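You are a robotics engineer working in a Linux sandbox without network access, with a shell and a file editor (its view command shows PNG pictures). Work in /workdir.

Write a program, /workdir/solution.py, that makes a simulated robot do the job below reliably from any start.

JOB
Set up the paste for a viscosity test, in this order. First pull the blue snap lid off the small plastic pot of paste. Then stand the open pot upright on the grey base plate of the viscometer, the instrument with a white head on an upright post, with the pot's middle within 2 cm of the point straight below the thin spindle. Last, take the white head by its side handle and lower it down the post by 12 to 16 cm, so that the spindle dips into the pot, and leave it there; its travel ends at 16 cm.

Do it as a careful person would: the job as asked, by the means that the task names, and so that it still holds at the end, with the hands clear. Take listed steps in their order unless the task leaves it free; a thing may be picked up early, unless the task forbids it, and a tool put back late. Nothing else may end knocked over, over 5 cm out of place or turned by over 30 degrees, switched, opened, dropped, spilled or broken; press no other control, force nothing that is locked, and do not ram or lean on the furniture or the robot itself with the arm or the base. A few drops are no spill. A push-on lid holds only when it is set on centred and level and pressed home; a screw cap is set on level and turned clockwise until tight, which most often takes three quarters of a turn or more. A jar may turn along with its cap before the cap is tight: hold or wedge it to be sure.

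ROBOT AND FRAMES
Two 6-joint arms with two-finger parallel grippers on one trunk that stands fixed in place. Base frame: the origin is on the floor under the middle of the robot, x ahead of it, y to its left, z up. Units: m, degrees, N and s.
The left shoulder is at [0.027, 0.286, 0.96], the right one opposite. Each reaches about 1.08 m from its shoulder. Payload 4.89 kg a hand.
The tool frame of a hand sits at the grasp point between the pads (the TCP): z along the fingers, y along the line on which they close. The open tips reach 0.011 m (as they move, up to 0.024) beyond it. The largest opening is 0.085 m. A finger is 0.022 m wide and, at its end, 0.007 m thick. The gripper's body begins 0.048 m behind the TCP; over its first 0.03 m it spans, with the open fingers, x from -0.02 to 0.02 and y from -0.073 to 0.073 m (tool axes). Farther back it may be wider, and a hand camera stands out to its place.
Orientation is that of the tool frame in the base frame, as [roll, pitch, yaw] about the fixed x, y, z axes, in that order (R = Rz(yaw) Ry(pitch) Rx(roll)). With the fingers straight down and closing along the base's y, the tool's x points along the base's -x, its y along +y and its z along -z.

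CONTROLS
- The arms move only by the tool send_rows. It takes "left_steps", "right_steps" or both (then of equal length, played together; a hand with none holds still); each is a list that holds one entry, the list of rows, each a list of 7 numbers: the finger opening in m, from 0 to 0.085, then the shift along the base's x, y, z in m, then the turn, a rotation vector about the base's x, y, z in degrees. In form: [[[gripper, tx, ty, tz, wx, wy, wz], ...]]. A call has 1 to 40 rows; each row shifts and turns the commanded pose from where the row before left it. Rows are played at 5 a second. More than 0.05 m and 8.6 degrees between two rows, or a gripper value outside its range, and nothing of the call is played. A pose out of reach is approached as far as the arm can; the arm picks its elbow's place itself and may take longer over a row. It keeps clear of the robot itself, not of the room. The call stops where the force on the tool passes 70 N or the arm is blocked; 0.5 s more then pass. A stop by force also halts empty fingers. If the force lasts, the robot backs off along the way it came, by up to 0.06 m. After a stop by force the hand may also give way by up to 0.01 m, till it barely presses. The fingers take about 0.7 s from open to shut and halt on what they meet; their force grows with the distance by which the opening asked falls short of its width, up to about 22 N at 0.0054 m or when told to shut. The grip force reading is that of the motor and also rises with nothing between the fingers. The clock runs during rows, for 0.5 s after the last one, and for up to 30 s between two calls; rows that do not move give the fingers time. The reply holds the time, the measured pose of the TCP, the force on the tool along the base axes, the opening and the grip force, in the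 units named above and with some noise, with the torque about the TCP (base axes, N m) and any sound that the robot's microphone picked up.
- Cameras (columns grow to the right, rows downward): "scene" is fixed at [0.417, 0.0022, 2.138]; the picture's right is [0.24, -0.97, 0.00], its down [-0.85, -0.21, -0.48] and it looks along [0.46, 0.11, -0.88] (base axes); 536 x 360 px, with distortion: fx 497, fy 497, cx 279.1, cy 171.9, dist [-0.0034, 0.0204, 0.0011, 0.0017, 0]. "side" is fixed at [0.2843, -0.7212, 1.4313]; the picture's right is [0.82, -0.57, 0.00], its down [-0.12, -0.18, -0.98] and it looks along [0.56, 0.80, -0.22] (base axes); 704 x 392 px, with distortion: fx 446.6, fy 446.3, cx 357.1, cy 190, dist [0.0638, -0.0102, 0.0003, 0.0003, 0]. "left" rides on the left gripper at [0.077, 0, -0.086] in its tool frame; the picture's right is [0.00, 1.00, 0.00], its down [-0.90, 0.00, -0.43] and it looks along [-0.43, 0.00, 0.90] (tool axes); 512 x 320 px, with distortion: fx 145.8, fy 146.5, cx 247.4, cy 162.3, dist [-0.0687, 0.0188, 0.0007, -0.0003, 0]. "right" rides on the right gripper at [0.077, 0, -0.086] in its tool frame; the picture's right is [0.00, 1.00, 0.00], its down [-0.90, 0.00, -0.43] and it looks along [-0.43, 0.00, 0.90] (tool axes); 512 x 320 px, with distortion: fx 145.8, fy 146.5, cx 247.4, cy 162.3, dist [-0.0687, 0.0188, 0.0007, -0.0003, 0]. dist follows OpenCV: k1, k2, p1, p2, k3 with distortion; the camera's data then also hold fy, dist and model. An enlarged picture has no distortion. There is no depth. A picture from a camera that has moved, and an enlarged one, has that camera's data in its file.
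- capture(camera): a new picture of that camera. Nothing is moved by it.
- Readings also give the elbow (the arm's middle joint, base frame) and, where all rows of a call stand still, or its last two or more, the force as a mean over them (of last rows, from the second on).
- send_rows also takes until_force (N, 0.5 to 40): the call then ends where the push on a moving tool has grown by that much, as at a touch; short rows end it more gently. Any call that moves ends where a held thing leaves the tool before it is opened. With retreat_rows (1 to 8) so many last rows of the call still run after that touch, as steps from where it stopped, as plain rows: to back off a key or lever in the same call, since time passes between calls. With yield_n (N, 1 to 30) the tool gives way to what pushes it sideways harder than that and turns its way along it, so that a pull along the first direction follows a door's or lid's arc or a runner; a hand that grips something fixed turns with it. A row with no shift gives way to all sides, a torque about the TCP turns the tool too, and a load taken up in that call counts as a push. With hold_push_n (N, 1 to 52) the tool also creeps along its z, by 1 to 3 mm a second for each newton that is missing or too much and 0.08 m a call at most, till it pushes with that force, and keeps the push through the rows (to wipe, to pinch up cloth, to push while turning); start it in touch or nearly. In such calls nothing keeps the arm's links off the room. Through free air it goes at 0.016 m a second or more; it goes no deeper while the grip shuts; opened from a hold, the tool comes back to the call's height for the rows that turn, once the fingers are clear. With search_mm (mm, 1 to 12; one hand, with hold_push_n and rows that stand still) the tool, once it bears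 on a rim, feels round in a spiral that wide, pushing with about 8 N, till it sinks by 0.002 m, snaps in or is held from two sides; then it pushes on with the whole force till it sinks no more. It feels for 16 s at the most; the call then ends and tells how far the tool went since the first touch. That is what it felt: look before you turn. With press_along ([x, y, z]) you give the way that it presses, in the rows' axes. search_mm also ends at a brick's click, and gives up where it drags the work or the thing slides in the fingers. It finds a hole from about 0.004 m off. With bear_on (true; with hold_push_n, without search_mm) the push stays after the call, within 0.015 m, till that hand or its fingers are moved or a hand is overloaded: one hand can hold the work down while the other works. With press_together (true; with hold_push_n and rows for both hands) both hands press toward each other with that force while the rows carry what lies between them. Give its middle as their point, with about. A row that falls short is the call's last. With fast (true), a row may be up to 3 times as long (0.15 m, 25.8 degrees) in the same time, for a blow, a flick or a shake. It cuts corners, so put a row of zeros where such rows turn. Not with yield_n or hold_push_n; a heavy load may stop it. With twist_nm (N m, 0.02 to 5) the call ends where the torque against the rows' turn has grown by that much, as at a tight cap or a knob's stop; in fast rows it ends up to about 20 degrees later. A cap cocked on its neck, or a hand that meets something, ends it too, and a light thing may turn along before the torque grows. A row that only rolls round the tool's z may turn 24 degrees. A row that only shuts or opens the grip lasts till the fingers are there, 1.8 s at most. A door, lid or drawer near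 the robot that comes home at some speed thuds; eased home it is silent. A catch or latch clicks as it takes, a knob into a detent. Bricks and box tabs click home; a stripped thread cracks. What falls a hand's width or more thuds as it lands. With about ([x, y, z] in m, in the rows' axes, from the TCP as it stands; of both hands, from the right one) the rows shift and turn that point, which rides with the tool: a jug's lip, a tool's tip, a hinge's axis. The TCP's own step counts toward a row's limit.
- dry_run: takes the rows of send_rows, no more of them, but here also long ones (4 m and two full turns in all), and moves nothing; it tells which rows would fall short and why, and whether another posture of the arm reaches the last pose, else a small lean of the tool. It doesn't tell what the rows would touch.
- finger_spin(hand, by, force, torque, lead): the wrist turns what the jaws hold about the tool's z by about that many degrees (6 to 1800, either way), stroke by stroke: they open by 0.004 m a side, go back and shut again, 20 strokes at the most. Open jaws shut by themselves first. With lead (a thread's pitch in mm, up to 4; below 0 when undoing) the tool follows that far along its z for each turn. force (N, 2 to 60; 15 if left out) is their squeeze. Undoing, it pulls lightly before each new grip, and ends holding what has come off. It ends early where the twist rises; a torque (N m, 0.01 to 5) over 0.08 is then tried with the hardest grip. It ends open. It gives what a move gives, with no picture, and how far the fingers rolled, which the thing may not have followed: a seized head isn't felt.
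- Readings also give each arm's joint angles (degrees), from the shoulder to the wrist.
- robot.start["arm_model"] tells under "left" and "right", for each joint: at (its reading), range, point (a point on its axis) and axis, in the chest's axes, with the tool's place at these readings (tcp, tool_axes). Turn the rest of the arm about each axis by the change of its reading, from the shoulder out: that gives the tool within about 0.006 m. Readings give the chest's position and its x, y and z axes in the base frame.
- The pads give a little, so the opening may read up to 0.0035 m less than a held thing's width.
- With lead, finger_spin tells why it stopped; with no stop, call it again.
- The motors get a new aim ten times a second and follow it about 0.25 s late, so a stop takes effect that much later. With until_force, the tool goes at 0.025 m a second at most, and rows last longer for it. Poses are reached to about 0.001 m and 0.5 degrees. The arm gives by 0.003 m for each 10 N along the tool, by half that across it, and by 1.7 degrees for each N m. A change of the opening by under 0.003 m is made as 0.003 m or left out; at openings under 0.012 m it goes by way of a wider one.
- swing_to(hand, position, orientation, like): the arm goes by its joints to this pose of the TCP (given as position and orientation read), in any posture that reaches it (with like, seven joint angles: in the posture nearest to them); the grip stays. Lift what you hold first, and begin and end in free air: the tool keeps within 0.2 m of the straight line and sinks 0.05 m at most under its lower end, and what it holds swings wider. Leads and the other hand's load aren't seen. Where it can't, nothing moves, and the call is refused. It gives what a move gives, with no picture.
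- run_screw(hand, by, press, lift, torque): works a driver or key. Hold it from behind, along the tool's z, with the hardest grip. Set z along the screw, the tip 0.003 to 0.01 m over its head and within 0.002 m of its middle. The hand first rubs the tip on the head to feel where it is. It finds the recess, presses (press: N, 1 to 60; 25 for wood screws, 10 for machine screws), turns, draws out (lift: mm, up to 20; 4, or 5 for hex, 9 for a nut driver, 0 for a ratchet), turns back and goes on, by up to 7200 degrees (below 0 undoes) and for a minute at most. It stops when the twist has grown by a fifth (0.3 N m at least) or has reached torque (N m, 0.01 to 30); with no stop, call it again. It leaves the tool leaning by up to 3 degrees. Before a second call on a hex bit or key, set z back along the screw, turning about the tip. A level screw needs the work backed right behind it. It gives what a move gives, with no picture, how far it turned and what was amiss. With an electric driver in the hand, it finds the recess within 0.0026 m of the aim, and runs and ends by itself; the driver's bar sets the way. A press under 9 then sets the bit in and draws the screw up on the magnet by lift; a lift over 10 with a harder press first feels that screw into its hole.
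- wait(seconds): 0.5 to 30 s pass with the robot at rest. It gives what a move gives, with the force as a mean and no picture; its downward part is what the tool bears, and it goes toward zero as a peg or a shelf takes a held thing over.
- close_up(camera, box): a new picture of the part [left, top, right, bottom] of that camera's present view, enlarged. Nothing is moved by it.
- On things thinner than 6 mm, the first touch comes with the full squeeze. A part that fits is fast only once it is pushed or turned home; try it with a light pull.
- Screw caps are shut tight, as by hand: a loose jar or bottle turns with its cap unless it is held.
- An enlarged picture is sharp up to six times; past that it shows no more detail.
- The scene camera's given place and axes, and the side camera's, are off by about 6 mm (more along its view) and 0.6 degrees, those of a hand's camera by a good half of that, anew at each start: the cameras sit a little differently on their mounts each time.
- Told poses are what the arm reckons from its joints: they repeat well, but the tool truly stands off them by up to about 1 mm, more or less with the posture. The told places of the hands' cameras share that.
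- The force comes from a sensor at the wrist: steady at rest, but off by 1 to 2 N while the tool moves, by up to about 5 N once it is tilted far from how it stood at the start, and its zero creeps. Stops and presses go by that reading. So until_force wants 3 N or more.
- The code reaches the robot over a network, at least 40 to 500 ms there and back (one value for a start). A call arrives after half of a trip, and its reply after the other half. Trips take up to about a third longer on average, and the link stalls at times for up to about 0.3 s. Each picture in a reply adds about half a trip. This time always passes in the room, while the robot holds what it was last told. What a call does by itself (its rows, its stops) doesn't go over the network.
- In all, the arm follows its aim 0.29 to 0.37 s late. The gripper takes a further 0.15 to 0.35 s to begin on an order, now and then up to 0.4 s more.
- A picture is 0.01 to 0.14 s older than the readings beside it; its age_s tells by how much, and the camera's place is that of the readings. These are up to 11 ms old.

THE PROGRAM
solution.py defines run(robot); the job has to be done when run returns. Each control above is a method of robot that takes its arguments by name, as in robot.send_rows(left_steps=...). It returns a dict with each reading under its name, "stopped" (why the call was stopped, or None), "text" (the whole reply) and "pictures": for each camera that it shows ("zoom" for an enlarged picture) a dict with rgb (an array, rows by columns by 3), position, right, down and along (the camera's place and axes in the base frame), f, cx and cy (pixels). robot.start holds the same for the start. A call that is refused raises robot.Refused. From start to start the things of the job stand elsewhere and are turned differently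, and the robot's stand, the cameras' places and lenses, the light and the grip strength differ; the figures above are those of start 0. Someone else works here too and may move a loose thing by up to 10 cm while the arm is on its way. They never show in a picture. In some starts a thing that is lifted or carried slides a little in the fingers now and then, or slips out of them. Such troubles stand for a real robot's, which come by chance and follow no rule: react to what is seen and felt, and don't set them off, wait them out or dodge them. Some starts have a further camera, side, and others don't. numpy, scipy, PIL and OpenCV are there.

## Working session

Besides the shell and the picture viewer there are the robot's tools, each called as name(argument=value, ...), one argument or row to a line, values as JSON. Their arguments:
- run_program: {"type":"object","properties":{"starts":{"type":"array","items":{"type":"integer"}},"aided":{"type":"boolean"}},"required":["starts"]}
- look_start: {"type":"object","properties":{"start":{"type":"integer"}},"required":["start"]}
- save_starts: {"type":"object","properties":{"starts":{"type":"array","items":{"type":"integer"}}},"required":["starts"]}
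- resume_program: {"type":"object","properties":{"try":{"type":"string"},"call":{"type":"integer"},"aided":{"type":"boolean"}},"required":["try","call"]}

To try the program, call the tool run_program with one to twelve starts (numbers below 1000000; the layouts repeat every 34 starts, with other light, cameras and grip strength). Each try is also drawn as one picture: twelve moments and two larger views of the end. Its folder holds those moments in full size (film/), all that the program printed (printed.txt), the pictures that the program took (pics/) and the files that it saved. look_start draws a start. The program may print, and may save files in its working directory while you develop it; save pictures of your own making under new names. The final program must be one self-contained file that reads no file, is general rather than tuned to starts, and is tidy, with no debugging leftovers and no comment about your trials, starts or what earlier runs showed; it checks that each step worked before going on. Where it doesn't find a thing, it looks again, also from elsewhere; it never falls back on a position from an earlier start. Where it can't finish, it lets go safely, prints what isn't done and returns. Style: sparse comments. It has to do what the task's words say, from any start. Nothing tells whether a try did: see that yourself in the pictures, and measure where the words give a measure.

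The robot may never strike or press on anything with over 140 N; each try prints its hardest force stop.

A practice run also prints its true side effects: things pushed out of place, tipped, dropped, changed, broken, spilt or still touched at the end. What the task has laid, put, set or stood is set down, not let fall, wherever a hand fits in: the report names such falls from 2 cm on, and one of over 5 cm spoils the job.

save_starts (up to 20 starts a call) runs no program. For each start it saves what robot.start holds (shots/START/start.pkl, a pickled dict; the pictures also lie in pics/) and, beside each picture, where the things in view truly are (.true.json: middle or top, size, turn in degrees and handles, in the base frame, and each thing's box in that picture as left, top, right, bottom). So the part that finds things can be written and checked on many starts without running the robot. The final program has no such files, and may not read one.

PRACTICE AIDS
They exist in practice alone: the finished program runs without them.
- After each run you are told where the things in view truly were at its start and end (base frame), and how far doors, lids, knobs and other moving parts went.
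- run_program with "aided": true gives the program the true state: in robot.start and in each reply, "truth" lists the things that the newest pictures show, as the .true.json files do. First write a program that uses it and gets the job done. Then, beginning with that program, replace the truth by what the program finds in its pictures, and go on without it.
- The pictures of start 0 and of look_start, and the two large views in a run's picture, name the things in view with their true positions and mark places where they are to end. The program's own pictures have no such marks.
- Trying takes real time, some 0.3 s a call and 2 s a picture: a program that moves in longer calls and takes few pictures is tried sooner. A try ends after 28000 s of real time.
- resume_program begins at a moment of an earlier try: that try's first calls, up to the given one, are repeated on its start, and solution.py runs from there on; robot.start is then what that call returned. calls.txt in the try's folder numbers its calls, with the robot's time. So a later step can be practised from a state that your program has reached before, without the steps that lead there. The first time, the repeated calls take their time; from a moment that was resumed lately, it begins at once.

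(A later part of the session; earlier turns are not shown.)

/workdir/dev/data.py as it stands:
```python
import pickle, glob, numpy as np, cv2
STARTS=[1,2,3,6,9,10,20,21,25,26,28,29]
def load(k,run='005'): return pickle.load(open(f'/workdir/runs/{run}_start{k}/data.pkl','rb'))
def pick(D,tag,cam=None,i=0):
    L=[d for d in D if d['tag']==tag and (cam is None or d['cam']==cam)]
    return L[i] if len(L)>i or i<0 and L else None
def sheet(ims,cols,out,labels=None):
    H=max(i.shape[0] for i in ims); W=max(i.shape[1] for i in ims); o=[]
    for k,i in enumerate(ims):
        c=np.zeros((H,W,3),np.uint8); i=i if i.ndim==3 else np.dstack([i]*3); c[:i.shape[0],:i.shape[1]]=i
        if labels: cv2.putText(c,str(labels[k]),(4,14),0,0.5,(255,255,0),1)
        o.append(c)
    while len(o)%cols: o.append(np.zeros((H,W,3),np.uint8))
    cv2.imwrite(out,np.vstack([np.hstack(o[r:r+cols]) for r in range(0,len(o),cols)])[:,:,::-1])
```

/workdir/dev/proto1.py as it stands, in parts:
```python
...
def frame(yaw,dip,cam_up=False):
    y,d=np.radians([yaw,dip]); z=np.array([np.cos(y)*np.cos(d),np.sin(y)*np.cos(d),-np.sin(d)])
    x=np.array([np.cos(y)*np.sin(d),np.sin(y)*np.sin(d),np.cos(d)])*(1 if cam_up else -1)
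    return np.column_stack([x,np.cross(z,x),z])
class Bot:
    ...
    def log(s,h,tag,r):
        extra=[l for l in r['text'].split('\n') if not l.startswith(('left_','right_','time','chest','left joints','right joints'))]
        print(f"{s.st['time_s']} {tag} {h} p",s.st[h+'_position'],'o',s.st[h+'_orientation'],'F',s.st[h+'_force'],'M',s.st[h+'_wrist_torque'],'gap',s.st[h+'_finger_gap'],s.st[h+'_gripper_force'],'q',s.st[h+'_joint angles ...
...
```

```bash
cd /workdir/dev && cat > vis0.py <<'E'
import cv2
import numpy as np
from scipy.ndimage import map_coordinates
from scipy.optimize import least_squares, minimize
from scipy.spatial.transform import Rotation
UP = np.array([0.0, 0.0, 1.0])
SCREW_HOLES = np.array([[0.0195, s * y, z] for s in (-1, 1) for y, z in ((0.0296, -0.0569), (0.024, -0.0635))])

def unit(v):
    return v / np.linalg.norm(v, axis=-1, keepdims=True)

def grid(*axes):
    return np.stack(np.meshgrid(*axes, indexing="ij"), -1).reshape(-1, len(axes))

def sample(image, uv):
    return map_coordinates(image, [uv[..., 1], uv[..., 0]], order=1)

class View:
    def __init__(self, picture, shift=(0, 0, 0)):
        self.rgb = picture["rgb"].astype(np.float32)
        self.axes = np.array([picture[k] for k in ("right", "down", "along")])
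        self.eye = np.array(picture["position"]) + np.array(shift) @ self.axes
        self.f = np.array([picture["f"], picture.get("fy", picture["f"])])
        self.c = np.array([picture["cx"], picture["cy"]])
        self.dist = np.array(picture.get("dist", np.zeros(5)), float)

    def pixels(self, points):
        p = (points - self.eye) @ self.axes.T
        n = p[..., :2] / np.maximum(p[..., 2:], 1e-3)
        k1, k2, p1, p2, _ = self.dist
        r = np.minimum((n * n).sum(-1, keepdims=True), 9)
        n = n * (1 + k1 * r + k2 * r * r + 2 * (n @ [p2, p1])[..., None]) + r * [p2, p1]
        return self.c + self.f * n

    def rays(self, uv):
        n = ((np.asarray(uv, float) - self.c) / self.f).reshape(-1, 1, 2)
        n = cv2.undistortPoints(n, np.eye(3), self.dist)[:, 0]
        return unit(np.c_[n, np.ones(len(n))] @ self.axes)

def camera_shift(picture, tcp, frame):
    view = View(picture)
    grey = cv2.GaussianBlur(np.log(np.minimum(view.rgb.mean(2), 90) + 4), (0, 0), 1.6)
    dark = cv2.morphologyEx(grey, cv2.MORPH_BLACKHAT, cv2.getStructuringElement(cv2.MORPH_ELLIPSE, (15, 15)))
    dark = np.sqrt(cv2.GaussianBlur(dark, (0, 0), 1.5))
    holes = tcp + SCREW_HOLES @ frame.T
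    shift = np.zeros(3)
    for span, n in ((0.016, 41), (0.0012, 13)):
        shifts = shift + grid(*[np.linspace(-span, span, n)] * 3)
        score = sample(dark, view.pixels(holes - (shifts @ view.axes)[:, None])).sum(1)
        shift = shifts[score.argmax()]
    return shift, score.max()
E
cat > t_cal.py <<'E'
from data import *
from vis0 import *
np.set_printoptions(precision=1,suppress=True,linewidth=160)
def pose(st,h): return np.array(st[h+'_position']),Rotation.from_euler('xyz',st[h+'_orientation'],degrees=True).as_matrix()
if __name__=='__main__':
  for k in STARTS:
    D=load(k)
    for h in('left','right'):
        print(k,h[0],*[ (lambda r:f'{r[0]*1000} {r[1]:.2f} ')(camera_shift(d['pic'],*pose(d['st'],h))) for d in [pick(D,t,h) for t in('start','survey','visc')]])
  sc=[]
  for k in range(40):
    S=pickle.load(open(f'../shots/{k}/start.pkl','rb'))
    for h in('left','right'): sc.append(camera_shift(S['pictures'][h],*pose(S,h))[1])
  print(np.sort(sc).round(2).tolist())
E
time python3 t_cal.py
```

```text
1 l [-8.   1.2  4. ] 4.01  [-7.8  1.4  4.2] 4.23  [-7.6  1.6  4.6] 4.08 
1 r [-0.4  6.2  9.6] 3.93  [-1.   4.4  9.2] 4.06  [-1.   4.8  9.2] 4.05 
2 l [-3.8  1.6 -7.6] 3.23  [-4.   1.8 -7. ] 3.52  [-4.   1.4 -7.4] 3.17 
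2 r [ 3.4 -0.2  1.2] 3.50  [ 3.6 -1.2  1.2] 3.36  [ 2.8 -1.6  1. ] 3.45 
3 l [-2.   0.2  5. ] 3.84  [-1.8  0.2  5. ] 4.34  [-2.   0.6  5.2] 4.21 
3 r [3.8 0.  2.2] 3.51  [ 3.6 -1.   1.6] 3.79  [ 3.2 -0.6  1.8] 3.94 
6 l [1.  4.  2.2] 3.54  [1.2 4.2 2.4] 4.01  [1.  4.4 2.4] 3.89 
6 r [3.  1.6 0.6] 3.09  [2.8 1.2 0. ] 3.55  [2.8 1.4 0.4] 3.48 
9 l [-2.2  0.4 -2.4] 3.53  [-2.4  1.2 -1.8] 3.68  [-2.   0.8 -1.2] 3.65 
9 r [-0.4 -0.6  5. ] 3.83  [-0.6 -2.   4.4] 3.69  [-0.8 -2.   4.4] 3.74 
10 l [-1.4  1.4  0.8] 3.64  [-1.4  2.   0.8] 4.26  [-1.8  2.   1.4] 4.01 
10 r [ 0.  -1.6 -0.6] 3.16  [-0.6 -2.6 -1.4] 3.56  [-1.2 -2.6 -0.8] 3.52 
20 l [1.6 0.6 3.6] 3.74  [1.2 2.2 3.2] 4.18  [0.8 2.  4. ] 4.01 
20 r [-4.8  3.4 -3. ] 2.84  [-5.   2.2 -3.8] 3.44  [-5.   2.2 -4. ] 3.20 
21 l [-0.4 -2.4 -6.4] 3.36  [-0.2 -1.6 -6. ] 3.58  [-0.6 -2.  -6. ] 3.41 
21 r [  0.6 -10.8  -0.2] 2.46  [-6.6 12.6 14.8] 2.73  [-6.8 12.6 14.6] 2.77 
25 l [-2.4  2.2  1.6] 3.96  [-2.2  2.2  2.6] 4.08  [-1.8  2.8  2. ] 3.97 
25 r [ 1.8 -1.8  1.6] 3.76  [ 2.  -3.2  0.6] 3.81  [ 1.8 -2.4  0.8] 3.65 
26 l [-1.   0.2 -4. ] 2.97  [-1.4  0.8 -4.8] 3.46  [-1.   0.6 -4.4] 3.40 
26 r [-1.8 -1.4  6.4] 4.10  [-1.6 -2.4  5.8] 4.01  [-1.6 -2.2  6. ] 4.13 
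28 l [-2.4  0.4  1.4] 3.54  [-1.8  0.2  2. ] 4.00  [-2.4  0.4  2.4] 3.78 
28 r [-0.6 -2.4  3. ] 3.54  [-0.6 -2.4  2.6] 4.03  [-0.6 -2.4  3. ] 4.01 
29 l [2.8 2.6 3.2] 3.51  [2.4 3.2 3.2] 4.27  [2.6 3.2 2.6] 4.11 
29 r [ 6.6 -5.6  1.8] 3.38  [ 6.8 -5.2  0.6] 3.96  [ 6.4 -5.4  0.8] 3.68 
[2.4600000381469727, 2.640000104904175, 2.690000057220459, 2.8399999141693115, 2.950000047683716, 2.9700000286102295, 3.0899999141693115, 3.0899999141693115, 3.130000114440918, 3.1600000858306885, 3.2200000286102295, 3.2300000190734863, 3.259999990463257, 3.259999990463257, 3.259999990463257, 3.2699999809265137, 3.319999933242798, 3.319999933242798, 3.3399999141693115, 3.359999895095825, 3.380000114440918, 3.380000114440918, 3.380000114440918, 3.4000000953674316, 3.4100000858306885, 3.4200000762939453, 3.440000057220459, 3.450000047683716, 3.4600000381469727, 3.4600000381469727, 3.4600000381469727, 3.4800000190734863, 3.5, 3.5, 3.509999990463257, 3.509999990463257, 3.5299999713897705, 3.5399999618530273, 3.5399999618530273, 3.5399999618530273, 3.5399999618530273, 3.5399999618530273, 3.559999942779541, 3.5799999237060547, 3.5799999237060547, 3.630000114440918, 3.630000114440918, 3.640000104904175, 3.6500000953674316, 3.6600000858306885, 3.700000047683716, 3.7100000381469727, 3.7100000381469727, 3.740000009536743, 3.75, 3.759999990463257, 3.7799999713897705, 3.799999952316284, 3.809999942779541, 3.8299999237060547, 3.8299999237060547, 3.8399999141693115, 3.869999885559082, 3.869999885559082, 3.880000114440918, 3.890000104904175, 3.890000104904175, 3.9000000953674316, 3.930000066757202, 3.9600000381469727, 3.9600000381469727, 3.9800000190734863, 3.9800000190734863, 3.990000009536743, 3.990000009536743, 4.010000228881836, 4.019999980926514, 4.059999942779541, 4.099999904632568, 4.119999885559082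]
real	0m6.764s
user	0m6.390s
sys	0m0.516s
```

```bash
cd /workdir/dev && python3 -c "
from t_cal import *
ims=[];lab=[]
L=[]
for k in range(40):
    S=pickle.load(open(f'../shots/{k}/start.pkl','rb'))
    for h in('left','right'): L.append((camera_shift(S['pictures'][h],*pose(S,h)),k,h,S))
L.sort(key=lambda t:t[0][1])
for (sh,sc),k,h,S in L[:6]:
    p=S['pictures'][h]; im=(np.clip(p['rgb']/90,0,1)**0.8*255).astype(np.uint8)
    t,R=pose(S,h)
    for u,v in View(p,sh).pixels(t+SCREW_HOLES@R.T): cv2.circle(im,(int(u),int(v)),9,(255,0,0),1)
    ims.append(cv2.resize(im[150:,60:440],None,fx=2,fy=2)); lab.append(f'{k}{h[0]} {sh*1000}')
sheet(ims,2,'t.png',lab)
"
```

```text
(no output)
```

View /workdir/dev/t.png

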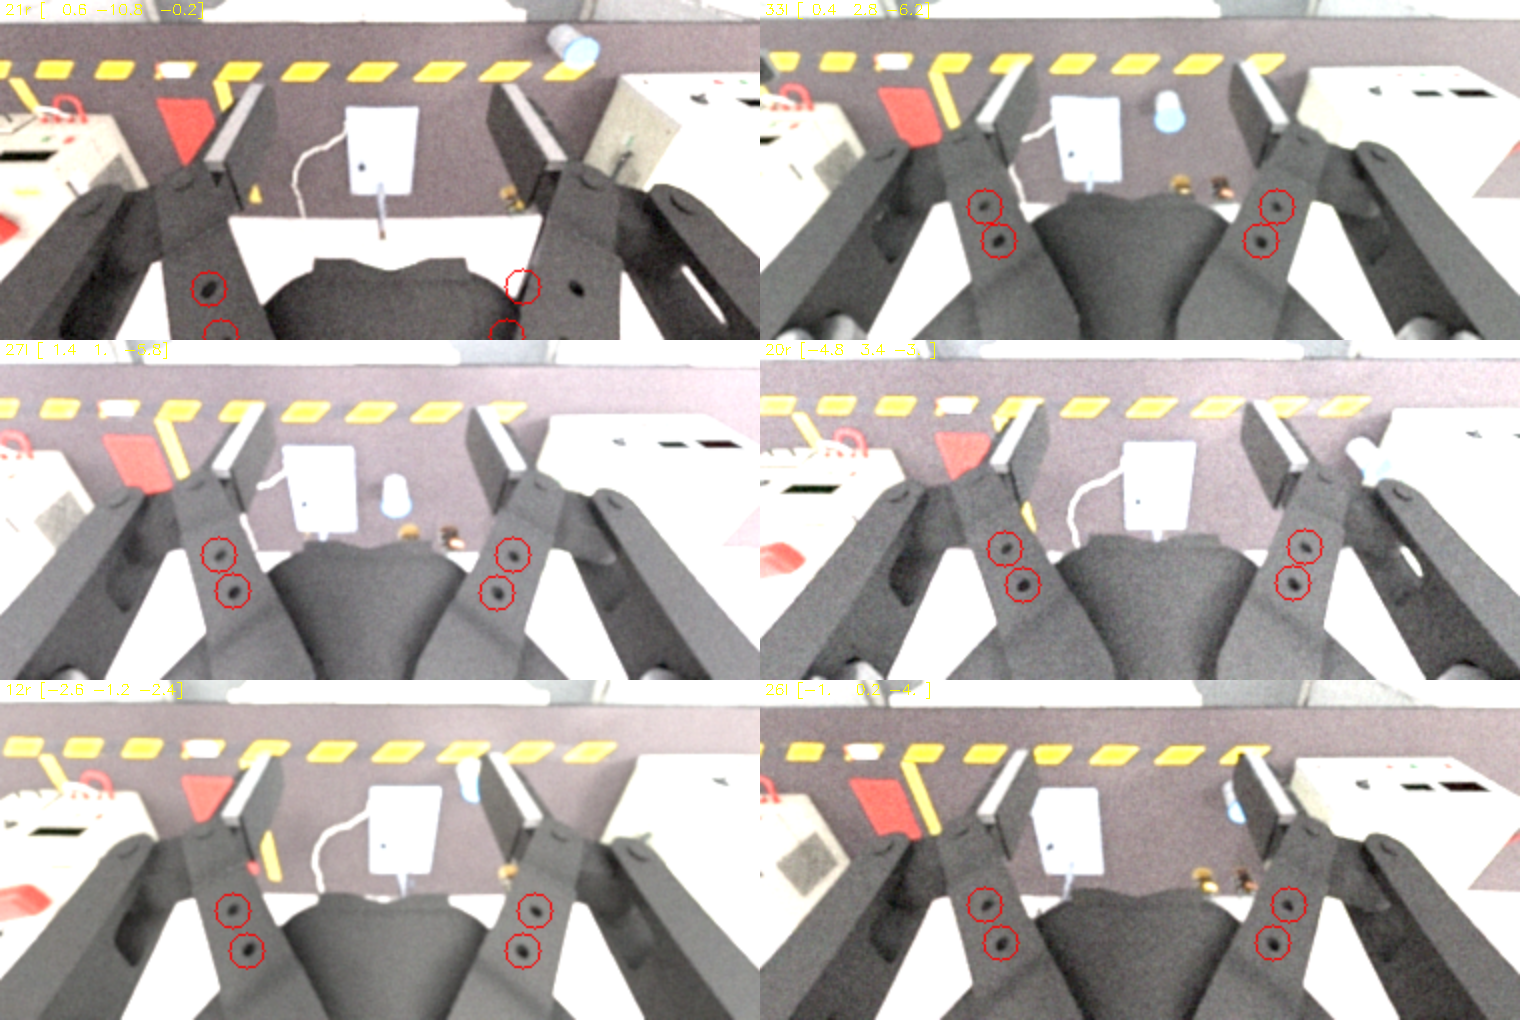

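```bash
cd /workdir/dev && python3 - <<'E'
import re
s=open('vis0.py').read()
i=s.index('def camera_shift')
s=s[:i]+'''def camera_shift(picture):
    view = View(picture)
    grey = cv2.GaussianBlur(np.log(np.minimum(view.rgb.mean(2), 90) + 4), (0, 0), 2)
    uu, uv, vv = (cv2.Sobel(grey, cv2.CV_32F, *d) for d in ((2, 0), (1, 1), (0, 2)))
    pits = np.maximum(uu + vv - np.hypot(uu - vv, 2 * uv), 0)
    pits = cv2.GaussianBlur(pits / (pits + 0.15), (0, 0), 1)
    shift = np.zeros(3)
    for span, n in ((0.016, 41), (0.0012, 13)):
        shifts = shift + grid(*[np.linspace(-span, span, n)] * 3)
        holes = view.eye + (SCREW_HOLES - shifts[:, None]) @ view.axes
        score = sample(pits, view.pixels(holes), 0.2).sum(1) - 400 * (shifts ** 2).sum(1)
        shift = shifts[score.argmax()]
    return shift, score.max()
'''
s=s.replace('''def sample(image, uv):
    return map_coordinates(image, [uv[..., 1], uv[..., 0]], order=1)''','''def sample(image, uv, outside=0.0):
    return map_coordinates(image, [uv[..., 1], uv[..., 0]], order=1, cval=outside)''')
import numpy as np
AX=np.array([[ 0.0011,1,0.0002],[-0.9032,0.001,-0.4295],[-0.4295,0.0002,0.9032]]); C=np.array([0.0764,-0.0003,-0.0856])
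H=np.array([[0.0195, s_ * y, z] for s_ in (-1, 1) for y, z in ((0.0296, -0.0569), (0.024, -0.0635))])
print(((H-C)@AX.T).round(4))
s=re.sub(r'SCREW_HOLES = .*','SCREW_HOLES = np.array([[s * x, y, z] for s in (-1, 1) for x, y, z in ((0.0296, 0.0391, 0.0504), (0.024, 0.0419, 0.0444))])',s)
open('vis0.py','w').write(s)
E
cat > t_cal.py <<'E'
from data import *
from vis0 import *
np.set_printoptions(precision=1,suppress=True,linewidth=160)
def pose(st,h): return np.array(st[h+'_position']),Rotation.from_euler('xyz',st[h+'_orientation'],degrees=True).as_matrix()
if __name__=='__main__':
  for k in STARTS:
    D=load(k)
    for h in('left','right'):
        print(k,h[0],*[ (lambda r:f'{r[0]*1000} {r[1]:.2f} ')(camera_shift(d['pic'])) for d in [pick(D,t,h) for t in('start','survey','visc')]])
  sc=[];O=pickle.load(open('offs.pkl','rb')); AX=np.array([[ 0.0011,1,0.0002],[-0.9032,0.001,-0.4295],[-0.4295,0.0002,0.9032]]); Cs=[]
  for k in range(40):
    S=pickle.load(open(f'../shots/{k}/start.pkl','rb'))
    for h in('left','right'):
        sh,s=camera_shift(S['pictures'][h]); sc.append(round(float(s),2)); t,R=pose(S,h); Cs.append(R.T@(S['pictures'][h]['position']-t))
        if np.linalg.norm(sh-AX@O[k,h])>0.001: print(k,h,sh*1000,AX@O[k,h]*1000,s)
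  print(sorted(sc)[:10],max(sc),np.mean(Cs,0)*1000,np.std(Cs,0)*1000)
E
time python3 t_cal.py
```

```text
[[-0.0294  0.039   0.0504]
 [-0.0238  0.0419  0.0444]
 [ 0.0298  0.0391  0.0504]
 [ 0.0242  0.0419  0.0444]]
1 l [-7.2  0.6  3.8] 2.93  [-7.2  0.6  3.4] 2.92  [-7.2  0.4  3.4] 2.85 
1 r [-1.2  3.6  7.8] 2.74  [-1.2  3.4  7.6] 2.76  [-1.2  3.4  7.4] 2.69 
2 l [-3.2  1.  -7.4] 2.73  [-3.2  0.8 -8. ] 2.84  [-3.2  0.6 -8.2] 2.71 
2 r [ 3.  -0.4 -0.6] 2.83  [ 3.  -0.2 -0.6] 2.68  [ 3.  -0.4 -0.6] 2.75 
3 l [-1.4 -0.2  4.8] 2.88  [-1.4 -0.2  4.2] 2.92  [-1.4 -0.4  4.2] 2.98 
3 r [ 3.4 -0.4  0.4] 2.82  [ 3.4 -0.2  0.4] 2.95  [ 3.4 -0.2  0.4] 2.97 
6 l [1.  3.4 1.8] 2.85  [1.  3.4 1.2] 3.00  [1.2 3.4 1.4] 2.93 
6 r [ 2.4  2.2 -0.4] 2.62  [ 2.4  2.2 -0.6] 2.79  [ 2.4  2.2 -0.6] 2.78 
9 l [-1.6  0.  -2.4] 2.91  [-1.6 -0.2 -2.8] 2.93  [-1.4  0.  -2.6] 2.90 
9 r [-1.  -0.8  3. ] 2.90  [-1.  -0.8  2.8] 2.75  [-1.  -1.   2.8] 2.81 
10 l [-0.8  1.6  1.2] 2.89  [-0.8  1.4  0.6] 3.07  [-1.   1.4  0.8] 2.99 
10 r [ 0.  -2.  -2.6] 2.72  [ 0.  -1.8 -2.6] 2.87  [ 0.  -1.8 -2.6] 2.85 
20 l [2.2 0.8 3.8] 2.76  [2.2 0.8 3.6] 2.91  [2.2 0.8 3.6] 2.87 
20 r [-4.2  3.2 -5. ] 2.57  [-4.2  3.  -5.4] 2.83  [-4.2  3.  -5.2] 2.73 
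21 l [-0.8 -2.2 -6. ] 2.81  [-0.8 -2.4 -6.4] 2.96  [-0.8 -2.4 -6.4] 2.88 
21 r [-2.8 -3.   6.6] 1.80  [-2.8 -3.   6.2] 1.77  [-2.8 -3.2  6.2] 1.75 
25 l [-1.8  1.4  1.6] 3.02  [-1.8  1.4  1.4] 3.02  [-1.8  1.4  1.4] 3.02 
25 r [ 1.2 -2.  -0.4] 2.96  [ 1.  -2.  -0.6] 2.91  [ 1.  -2.  -0.6] 2.85 
26 l [-0.4  0.  -4.4] 2.64  [-0.4  0.  -4.6] 2.83  [-0.4  0.  -4.6] 2.83 
26 r [-1.2 -1.6  4.8] 2.83  [-1.4 -1.6  4.8] 2.64  [-1.2 -1.8  4.4] 2.69 
28 l [-2.4 -0.4  1. ] 2.85  [-2.2 -0.4  0.8] 2.96  [-2.2 -0.4  1. ] 2.89 
28 r [-1.4 -1.6  2.2] 2.82  [-1.4 -1.6  2. ] 2.99  [-1.4 -1.8  1.8] 2.99 
29 l [2.4 2.2 2.8] 2.74  [2.2 2.2 2.6] 3.04  [2.4 2.2 2.4] 2.92 
29 r [ 6.4 -4.8  1. ] 2.75  [ 6.4 -5.   0.6] 2.93  [ 6.4 -4.8  0.8] 2.83 
21 right [-2.8 -3.   6.6] [  1.9 -11.   -2.3] 1.7951938188934327
38 left [  0.2 -15.6   2.2] [ 0.4 -2.6  5.1] 1.7771082854309082
39 left [ 4.2 -2.4  9.2] [-5.4 11.2 12.9] 1.8650462528076173
[1.78, 1.8, 1.87, 2.47, 2.5, 2.54, 2.57, 2.57, 2.62, 2.63] 3.03 [ 76.9   0.1 -86.3] [0.6 0.6 0.8]
real	0m7.072s
user	0m6.710s
sys	0m0.548s
```

```bash
cd /workdir/dev && python3 -c "
from t_cal import *
for k in STARTS[:6]:
    D=load(k)
    for h in('left','right'):
        C=[(lambda t,R:R.T@(d['pic']['position']-t))(*pose(d['st'],h))*1000-[77,0,-86] for d in D if d['cam']==h]
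        print(k,h[0],C[0],C[1],C[2],C[5],'mean',np.mean(C[1:],0),'sd',np.std(C[1:],0))
"
```

```text
1 l [-0.   1.   0.5] [0.6 0.7 0. ] [ 1.   0.5 -0.2] [-0.   0.8  0.2] mean [0.7 0.3 0.1] sd [0.3 0.4 0.4]
1 r [ 2.8 -0.8 -0.3] [ 1.3 -0.  -0.8] [ 1.5 -0.1 -0.6] [ 3.2 -0.5 -0.2] mean [ 2.2 -0.  -0.4] sd [0.7 0.2 0.2]
2 l [0.  0.7 0.8] [1.  0.8 0.2] [0.7 0.8 0.2] [0.7 0.6 0.4] mean [0.7 0.4 0. ] sd [0.2 0.4 0.3]
2 r [ 0.4 -0.6 -1.2] [-0.8 -0.6 -1.4] [-0.9  0.1 -1.6] [ 0.4 -0.  -1.2] mean [ 0.  -0.  -1.2] sd [0.7 0.4 0.3]
3 l [-0.   0.6  0.1] [ 0.3  0.2 -0.2] [ 0.7  0.5 -0.1] [0.2 0.3 0.1] mean [0.4 0.3 0.1] sd [0.3 0.3 0.4]
3 r [ 0.4 -0.4 -0.9] [-0.5 -0.2 -1. ] [-0.3  0.1 -1. ] [ 0.4 -0.3 -1.1] mean [ 0.1 -0.  -1. ] sd [0.4 0.2 0.1]
6 l [0.1 0.1 0.3] [ 0.7 -0.1 -0.2] [0.7 0.1 0. ] [ 0.7 -0.3  0. ] mean [ 0.3 -0.3 -0.1] sd [0.5 0.2 0.2]
6 r [-0.5 -0.6 -0.9] [-1.1 -0.5 -0.6] [-1.  -0.5 -0.7] [ 0.8  0.8 -0.5] mean [-0.   0.1 -0.4] sd [0.8 0.7 0.3]
9 l [0.1 0.7 0.5] [1.3 1.1 0.2] [ 1.   0.5 -0.4] [0.8 0.9 1.1] mean [0.8 0.4 0.1] sd [0.4 0.4 0.5]
9 r [ 0.5 -0.6 -1.3] [-0.9 -0.4 -1.5] [-0.6 -0.2 -1.6] [ 0.9 -0.1 -1.2] mean [ 0.2 -0.  -1.3] sd [0.8 0.3 0.2]
10 l [-0.5  0.5  0.6] [0.3 0.6 0.6] [0.4 0.9 0.2] [-0.4 -0.2  0.8] mean [0.1 0.5 0.3] sd [0.3 0.4 0.3]
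10 r [ 0.6  0.3 -1.1] [-0.6  0.6 -1. ] [-0.6  1.3 -1.3] [ 0.6 -0.7 -0.9] mean [ 0.  0. -1.] sd [0.5 0.8 0.3]
```

```bash
cd /workdir/dev && python3 - <<'E'
import re
s=open('vis0.py').read()
s=re.sub(r'SCREW_HOLES = .*','''CAMERA_MOUNT = np.array([0.077, 0.0, -0.086])
SCREW_HOLES = np.array([[0.02, s * y, z] for s in (-1, 1) for y, z in ((0.0296, -0.0573), (0.024, -0.0639))])''',s)
s=s.replace('def __init__(self, picture, shift=(0, 0, 0)):','def __init__(self, picture, eye=None):')
s=s.replace('np.array(picture["position"]) + np.array(shift) @ self.axes','np.array(picture["position"]) if eye is None else eye')
i=s.index('def camera_shift')
s=s[:i]+'''def camera_mount(picture, frame):
    view = View(picture, np.zeros(3))
    grey = cv2.GaussianBlur(np.log(np.minimum(view.rgb.mean(2), 90) + 4), (0, 0), 2)
    uu, uv, vv = (cv2.Sobel(grey, cv2.CV_32F, *d) for d in ((2, 0), (1, 1), (0, 2)))
    pits = np.maximum(uu + vv - np.hypot(uu - vv, 2 * uv), 0)
    pits = cv2.GaussianBlur(pits / (pits + 0.15), (0, 0), 1)[:-4]
    mount = CAMERA_MOUNT
    for span, n in ((0.016, 41), (0.0012, 13)):
        mounts = mount + grid(*[np.linspace(-span, span, n)] * 3)
        score = sample(pits, view.pixels((SCREW_HOLES - mounts[:, None]) @ frame.T), 0.25).sum(1)
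        score -= 1500 * ((mounts - CAMERA_MOUNT) ** 2).sum(1)
        mount = mounts[score.argmax()]
    return mount, score.max()
'''
open('vis0.py','w').write(s)
E
cat > t_cal.py <<'E'
from data import *
from vis0 import *
np.set_printoptions(precision=1,suppress=True,linewidth=160)
def pose(st,h): return np.array(st[h+'_position']),Rotation.from_euler('xyz',st[h+'_orientation'],degrees=True).as_matrix()
def views(k,run='005'):
    D=load(k,run); M={h:camera_mount(pick(D,'start',h)['pic'],pose(pick(D,'start',h)['st'],h)[1])[0] for h in('left','right')}
    for d in D:
        if d['cam'] in M:
            t,R=pose(d['st'],d['cam']); d['view']=View(d['pic'],t+R@M[d['cam']]); d['R']=R; d['tcp']=t; d['mount']=M[d['cam']]
        else: d['view']=View(d['pic'])
    return D
def start_views(k):
    S=pickle.load(open(f'../shots/{k}/start.pkl','rb')); V={}
    for c,p in S['pictures'].items():
        if c in('left','right'): t,R=pose(S,c); V[c]=View(p,t+R@camera_mount(p,R)[0])
        else: V[c]=View(p)
    import json
    T={}
    for f in glob.glob(f'../shots/{k}/pics/*.true.json'):
        j=json.load(open(f))
        for t in (j if isinstance(j,list) else j['things']): T[t['name']]=t
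    return V,T
if __name__=='__main__':
  sc=[];O=pickle.load(open('offs.pkl','rb')); Ms=[]
  for k in range(40):
    S=pickle.load(open(f'../shots/{k}/start.pkl','rb'))
    for h in('left','right'):
        t,R=pose(S,h); m,s=camera_mount(S['pictures'][h],R); sc.append(round(float(s),2)); sh=m-CAMERA_MOUNT; Ms.append(sh)
        if np.linalg.norm(sh-O[k,h])>0.001 or s<2.3: print(k,h,sh*1000,O[k,h]*1000,s)
  print(sorted(sc)[:10],max(sc),np.mean(Ms,0)*1000,np.std(Ms,0)*1000)
E
python3 t_cal.py; head -c 600 ../shots/3/pics/000_scene.true.json
python3 - <<'E'
from t_cal import *
np.set_printoptions(precision=2)
def col(v,X):
    uv=v.pixels(np.array(X)); 
    return np.array([sample(cv2.blur(v.rgb[...,i],(3,3)),uv[None])[0] for i in range(3)])
for k in STARTS:
    D=views(k)
    d=pick(D,'hover2'); v=d['view']; L=np.array(d['T']['mixing cup']['centre'])+[0,0,0.0425]; u=unit((v.eye-L)*[1,1,0])
    a=col(v,L); b=col(v,L+0.039*u-[0,0,0.005])
    S=np.array(d['T']['viscometer base']['top'])
    out=[]
    for c in('left','right'):
        p=col(pick(D,'visc',c)['view'],S); out.append(np.log(p[1:]/p[0]))
    d=pick(D,'side_pre'); v=d['view']; L=np.array(d['T']['mixing cup']['centre'])+[0,0,0.0425]; u=unit((v.eye-L)*[1,1,0])
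    a2=col(v,L); b2=col(v,L+0.039*u-[0,0,0.005])
    print(k,'top',a.round(),np.log(a[1:]/a[0]),'side',np.log(b[1:]/b[0]),'R top',np.log(a2[1:]/a2[0]),'side',np.log(b2[1:]/b2[0]),'plate',*out)
E
```

```text
21 right [ 0.2 -2.8  7. ] [10.9  1.9  2.6] 1.8326535
38 left [-0.2  0.2  6.6] [0.1 0.4 5.8] 1.8727382
39 left [-1.8  4.   9.4] [-15.6  -5.4   6.8] 1.852558
[1.83, 1.85, 1.87, 2.42, 2.47, 2.52, 2.55, 2.56, 2.61, 2.63] 3.02 [-0.1 -0.1  0.3] [2.4 2.4 3.4]
{"time_s": 0.0, "things": [{"name": "mixing cup", "centre": [1.003, 0.115, 0.873], "size": [0.07, 0.07, 0.085], "yaw": 79.0, "tilt": 0, "foot_top_z": [0.83, 0.915], "box": [326, 139, 346, 155]}, {"name": "viscometer base", "top": [0.95, -0.15, 0.846], "size": [0.04, 0.04], "yaw": -90.0}, {"name": "viscometer head", "centre": [0.969, -0.151, 1.282], "handles": [[1.0, -0.235, 1.29]], "moves": "slides", "axis": [0.0, 0.0, -1.0], "now": 0.0, "shut_open": [0.0, 0.16], "box": [330, 105, 503, 210]}]}1 top [ 79. 114. 140.] [0.37 0.58] side [0.2  0.33] R top [0.31 0.49] side [0.09 0.16] plate [0.04 0.07] [0.05 0.11]
2 top [ 68.  97. 119.] [0.35 0.56] side [0.2  0.32] R top [0.29 0.47] side [-0.04 -0.09] plate [0.04 0.07] [0.02 0.05]
3 top [ 90. 126. 157.] [0.34 0.56] side [0.08 0.17] R top [0.25 0.42] side [-0.05 -0.08] plate [0.02 0.08] [-0.01  0.02]
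6 top [ 70. 110. 146.] [0.44 0.73] side [0.47 0.74] R top [0.33 0.56] side [0.05 0.11] plate [0.1  0.21] [0.07 0.15]
9 top [ 64.  89. 110.] [0.33 0.54] side [-0.02 -0.05] R top [0.28 0.43] side [0.03 0.01] plate [0.02 0.06] [ 0. -0.]
10 top [105. 148. 184.] [0.34 0.56] side [0.33 0.55] R top [0.33 0.56] side [0.07 0.16] plate [0.04 0.12] [0.06 0.15]
20 top [ 89. 135. 172.] [0.42 0.66] side [0.43 0.72] R top [0.31 0.54] side [0.02 0.05] plate [0.07 0.16] [0.06 0.14]
21 top [ 93. 128. 162.] [0.32 0.56] side [0.25 0.44] R top [0.29 0.52] side [0.01 0.06] plate [0.04 0.13] [0.02 0.1 ]
25 top [ 91. 132. 168.] [0.37 0.62] side [0.29 0.5 ] R top [0.37 0.61] side [0.27 0.49] plate [0.08 0.18] [0.08 0.19]
26 top [ 97. 137. 169.] [0.35 0.56] side [0.39 0.63] R top [0.31 0.53] side [0.01 0.01] plate [0.04 0.12] [0.04 0.12]
28 top [ 85. 121. 155.] [0.35 0.6 ] side [0.08 0.16] R top [0.34 0.55] side [0.21 0.37] plate [0.01 0.08] [0.06 0.14]
29 top [106. 154. 192.] [0.37 0.59] side [0.18 0.3 ] R top [0.28 0.47] side [-0.03 -0.03] plate [0.03 0.1 ] [0.02 0.07]
```

```bash
cd /workdir/dev && python3 - <<'E'
from t_cal import *
a=np.linspace(0,2*np.pi,40); ring=np.c_[np.cos(a),np.sin(a),0*a]
ims=[];lab=[]
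for k in (1,6,9,25):
    D=views(k)
    for tag in('hover2','side_pre','top'):
        d=pick(D,tag); v=d['view']; P=np.array(d['T']['mixing cup']['centre']); P[2]=0.83
        im=d['pic']['rgb'].copy()
        for r,z in((0.039,0.089),(0.039,0.079),(0.031,0)):
            for u,w in v.pixels(P+r*ring+z*UP): cv2.circle(im,(int(round(u)),int(round(w))),1,(255,0,0),-1)
        ims.append(im); lab.append(f'{k} {tag}')
sheet(ims,3,'t.png',lab)
E
```

```text
(no output)
```

View /workdir/dev/t.png

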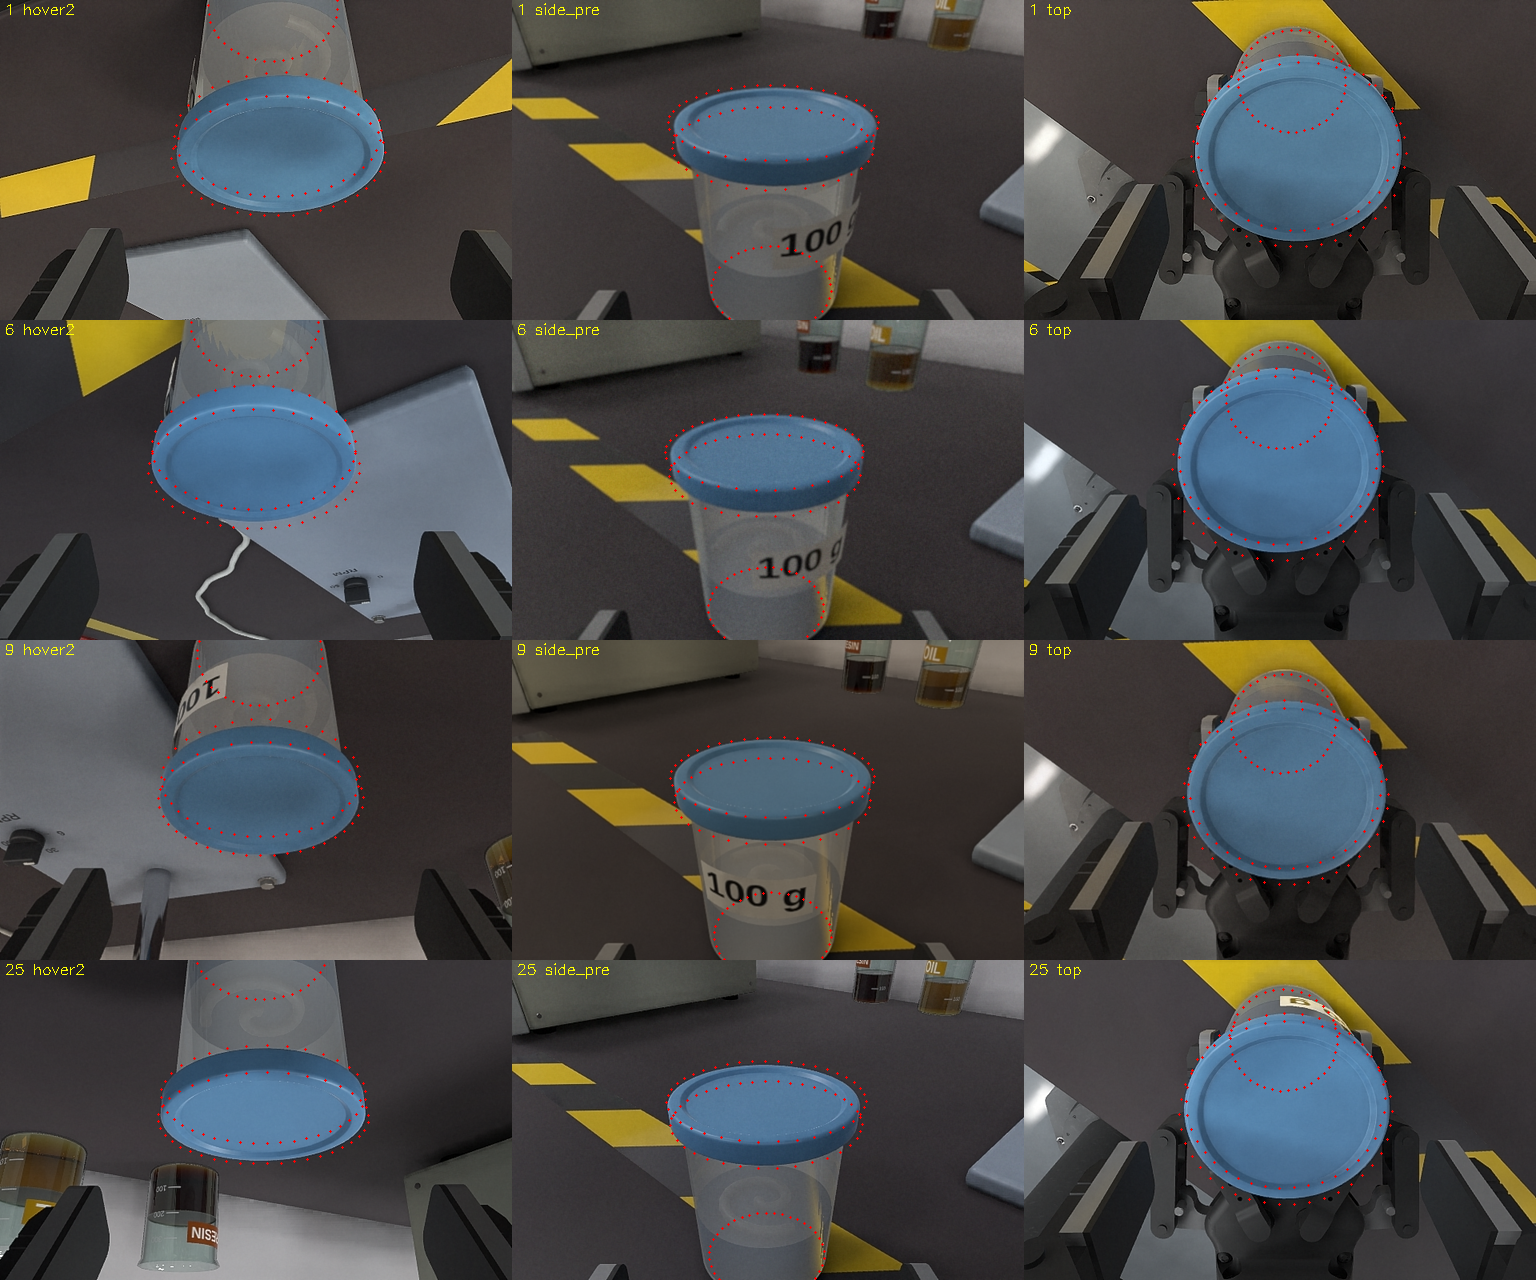

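```bash
cd /workdir/dev && cat >> vis0.py <<'E'

def ring(radius, z=0.0, n=48):
    a = np.linspace(0, 2 * np.pi, n, endpoint=False)
    return np.c_[radius * np.cos(a), radius * np.sin(a), np.full(n, z)]

LID_SHAPE = np.vstack([ring(0.037), ring(0.038, -0.002), ring(0.038, -0.009)])
BEARINGS = ring(1)[:, :2].T

def blobs(mask, least):
    n, labels, stats, _ = cv2.connectedComponentsWithStats(mask.astype(np.uint8))
    return [np.argwhere(labels == i)[:, ::-1].astype(float) for i in range(1, n) if stats[i, cv2.CC_STAT_AREA] >= least]

def find_lids(view):
    r, g, b = np.log(cv2.GaussianBlur(view.rgb, (0, 0), 0.8) + 8).transpose(2, 0, 1)
    found = []
    for level in (0.24, 0.32, 0.42):
        mask = (b - r > level) & (g - r > 0.4 * (b - r)) & (b > g) & (b > np.log(45))
        for blob in blobs(cv2.morphologyEx(mask.astype(np.uint8), cv2.MORPH_OPEN, np.ones((3, 3))), 30):
            extent = (blob @ BEARINGS).max(0) + 0.5
            width = (extent + np.roll(extent, len(extent) // 2)).max()
            guess = view.eye + view.rays(blob.mean(0))[0] * 0.076 * view.f[0] / width
            misfit = lambda p: (view.pixels(p + LID_SHAPE) @ BEARINGS).max(0) - extent
            fit = least_squares(misfit, guess, loss="soft_l1", x_scale=0.01, max_nfev=30)
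            area = cv2.contourArea(cv2.convexHull(view.pixels(fit.x + LID_SHAPE).astype(np.float32)))
            found.append((np.abs(fit.fun).mean() / width, len(blob) / area, width, level, fit.x, np.median((b-r)[blob[:,1].astype(int),blob[:,0].astype(int)])))
    return sorted(found, key=lambda t: t[0])
E
cat > t_lid.py <<'E'
from t_cal import *
import time
for tag in('hover1','hover2','around','side_pre','held_lid','top'):
    E=[]
    for k in STARTS:
        D=globals().setdefault(f'D{k}',None) or views(k); globals()[f'D{k}']=D
        d=pick(D,tag); v=d['view']; P=np.array(d['T']['mixing cup']['centre']); P[2]=0.918
        t=time.time(); F=find_lids(v); t=time.time()-t
        G=[f for f in F if np.linalg.norm(f[4]-P)<0.03]; B=[f for f in F if np.linalg.norm(f[4]-P)>=0.03]
        if not G: print(tag,k,'none'); continue
        f=G[0]; E.append([*(d['R'].T@(f[4]-P)*1000),*((f[4]-P)*1000),f[0]*1000,f[1]*100,f[5]*100,B[0][0]*1000 if B else 99,t*100])
    E=np.array(E); print(tag,'\n mean',E.mean(0),'\n sd  ',E.std(0),'\n min ',E.min(0),'\n max ',E.max(0))
E
python3 t_lid.py
```

```text
hover1 
 mean [ 2.7 -0.7 -9.1 -5.  -1.2  6.4  4.1 97.  56.5 90.   2. ] 
 sd   [ 1.7  0.9  5.5  4.   5.1  3.9  1.5  0.4  4.9 20.1  0.6] 
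 min  [ -0.1  -2.1 -19.2 -13.   -8.9  -2.7   2.6  96.   49.4  41.    1.5] 
 max  [ 6.6  0.9  3.2  0.8  8.1 13.3  8.6 97.5 69.1 99.   3.5]
hover2 
 mean [ 0.6 -0.1 -2.  -1.1 -0.4  1.4  1.9 98.8 55.6 92.6  2.4] 
 sd   [ 0.9  0.7  1.   0.8  1.5  0.7  0.5  0.2  4.7 21.2  0.3] 
 min  [-0.6 -1.1 -3.6 -2.8 -3.6 -0.1  1.2 98.4 51.8 22.3  2. ] 
 max  [ 2.3  1.1  0.3  0.6  1.8  2.3  2.8 99.  68.3 99.   2.9]
around 
 mean [ 1.  -0.4 -0.  -0.4 -0.7 -0.5  6.7 88.6 45.8 49.8  1.8] 
 sd   [ 0.9  0.5  1.   0.9  1.1  0.5  4.6 12.7  5.2 30.7  0.3] 
 min  [-0.8 -1.4 -1.2 -2.3 -2.8 -1.5  3.5 49.5 39.2 11.9  1.4] 
 max  [ 2.5  0.6  1.8  1.4  1.1  0.1 21.2 97.5 54.7 99.   2.4]
side_pre 
 mean [ 1.6 -0.1 -0.6 -0.2 -0.1  1.7  2.  98.5 49.3 91.1  2.2] 
 sd   [ 0.5  0.8  0.9  0.7  1.   0.5  0.3  0.3  5.  17.6  0.3] 
 min  [ 0.8 -1.2 -1.7 -1.7 -1.5  0.6  1.3 97.8 40.8 51.5  2. ] 
 max  [ 2.4  1.3  1.2  0.6  2.   2.4  2.4 98.9 57.9 99.   2.8]
held_lid 
 mean [ 1.8  0.1  0.1  0.4  0.3  1.7  2.8 98.1 54.  96.6  3.6] 
 sd   [0.6 0.6 0.9 0.9 0.5 0.8 0.3 0.4 5.  1.3 0.4] 
 min  [ 0.9 -0.6 -1.4 -0.7 -0.6  0.6  2.5 96.8 45.8 94.5  3.1] 
 max  [ 3.   1.   1.6  2.   0.9  3.1  3.2 98.5 62.5 98.3  4.3]
top 
 mean [  1.7   0.2  -2.6   1.4   1.1   2.6   2.5  98.9  56.8 100.3   2.5] 
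 sd   [0.5 0.5 0.5 0.5 0.5 0.5 0.3 0.1 4.7 4.5 0.3] 
 min  [ 1.  -0.8 -3.2  0.7  0.2  1.7  2.  98.7 51.8 99.   2.2] 
 max  [  2.7   1.   -1.7   2.2   2.3   3.2   3.   99.1  66.5 115.2   3.2]
```

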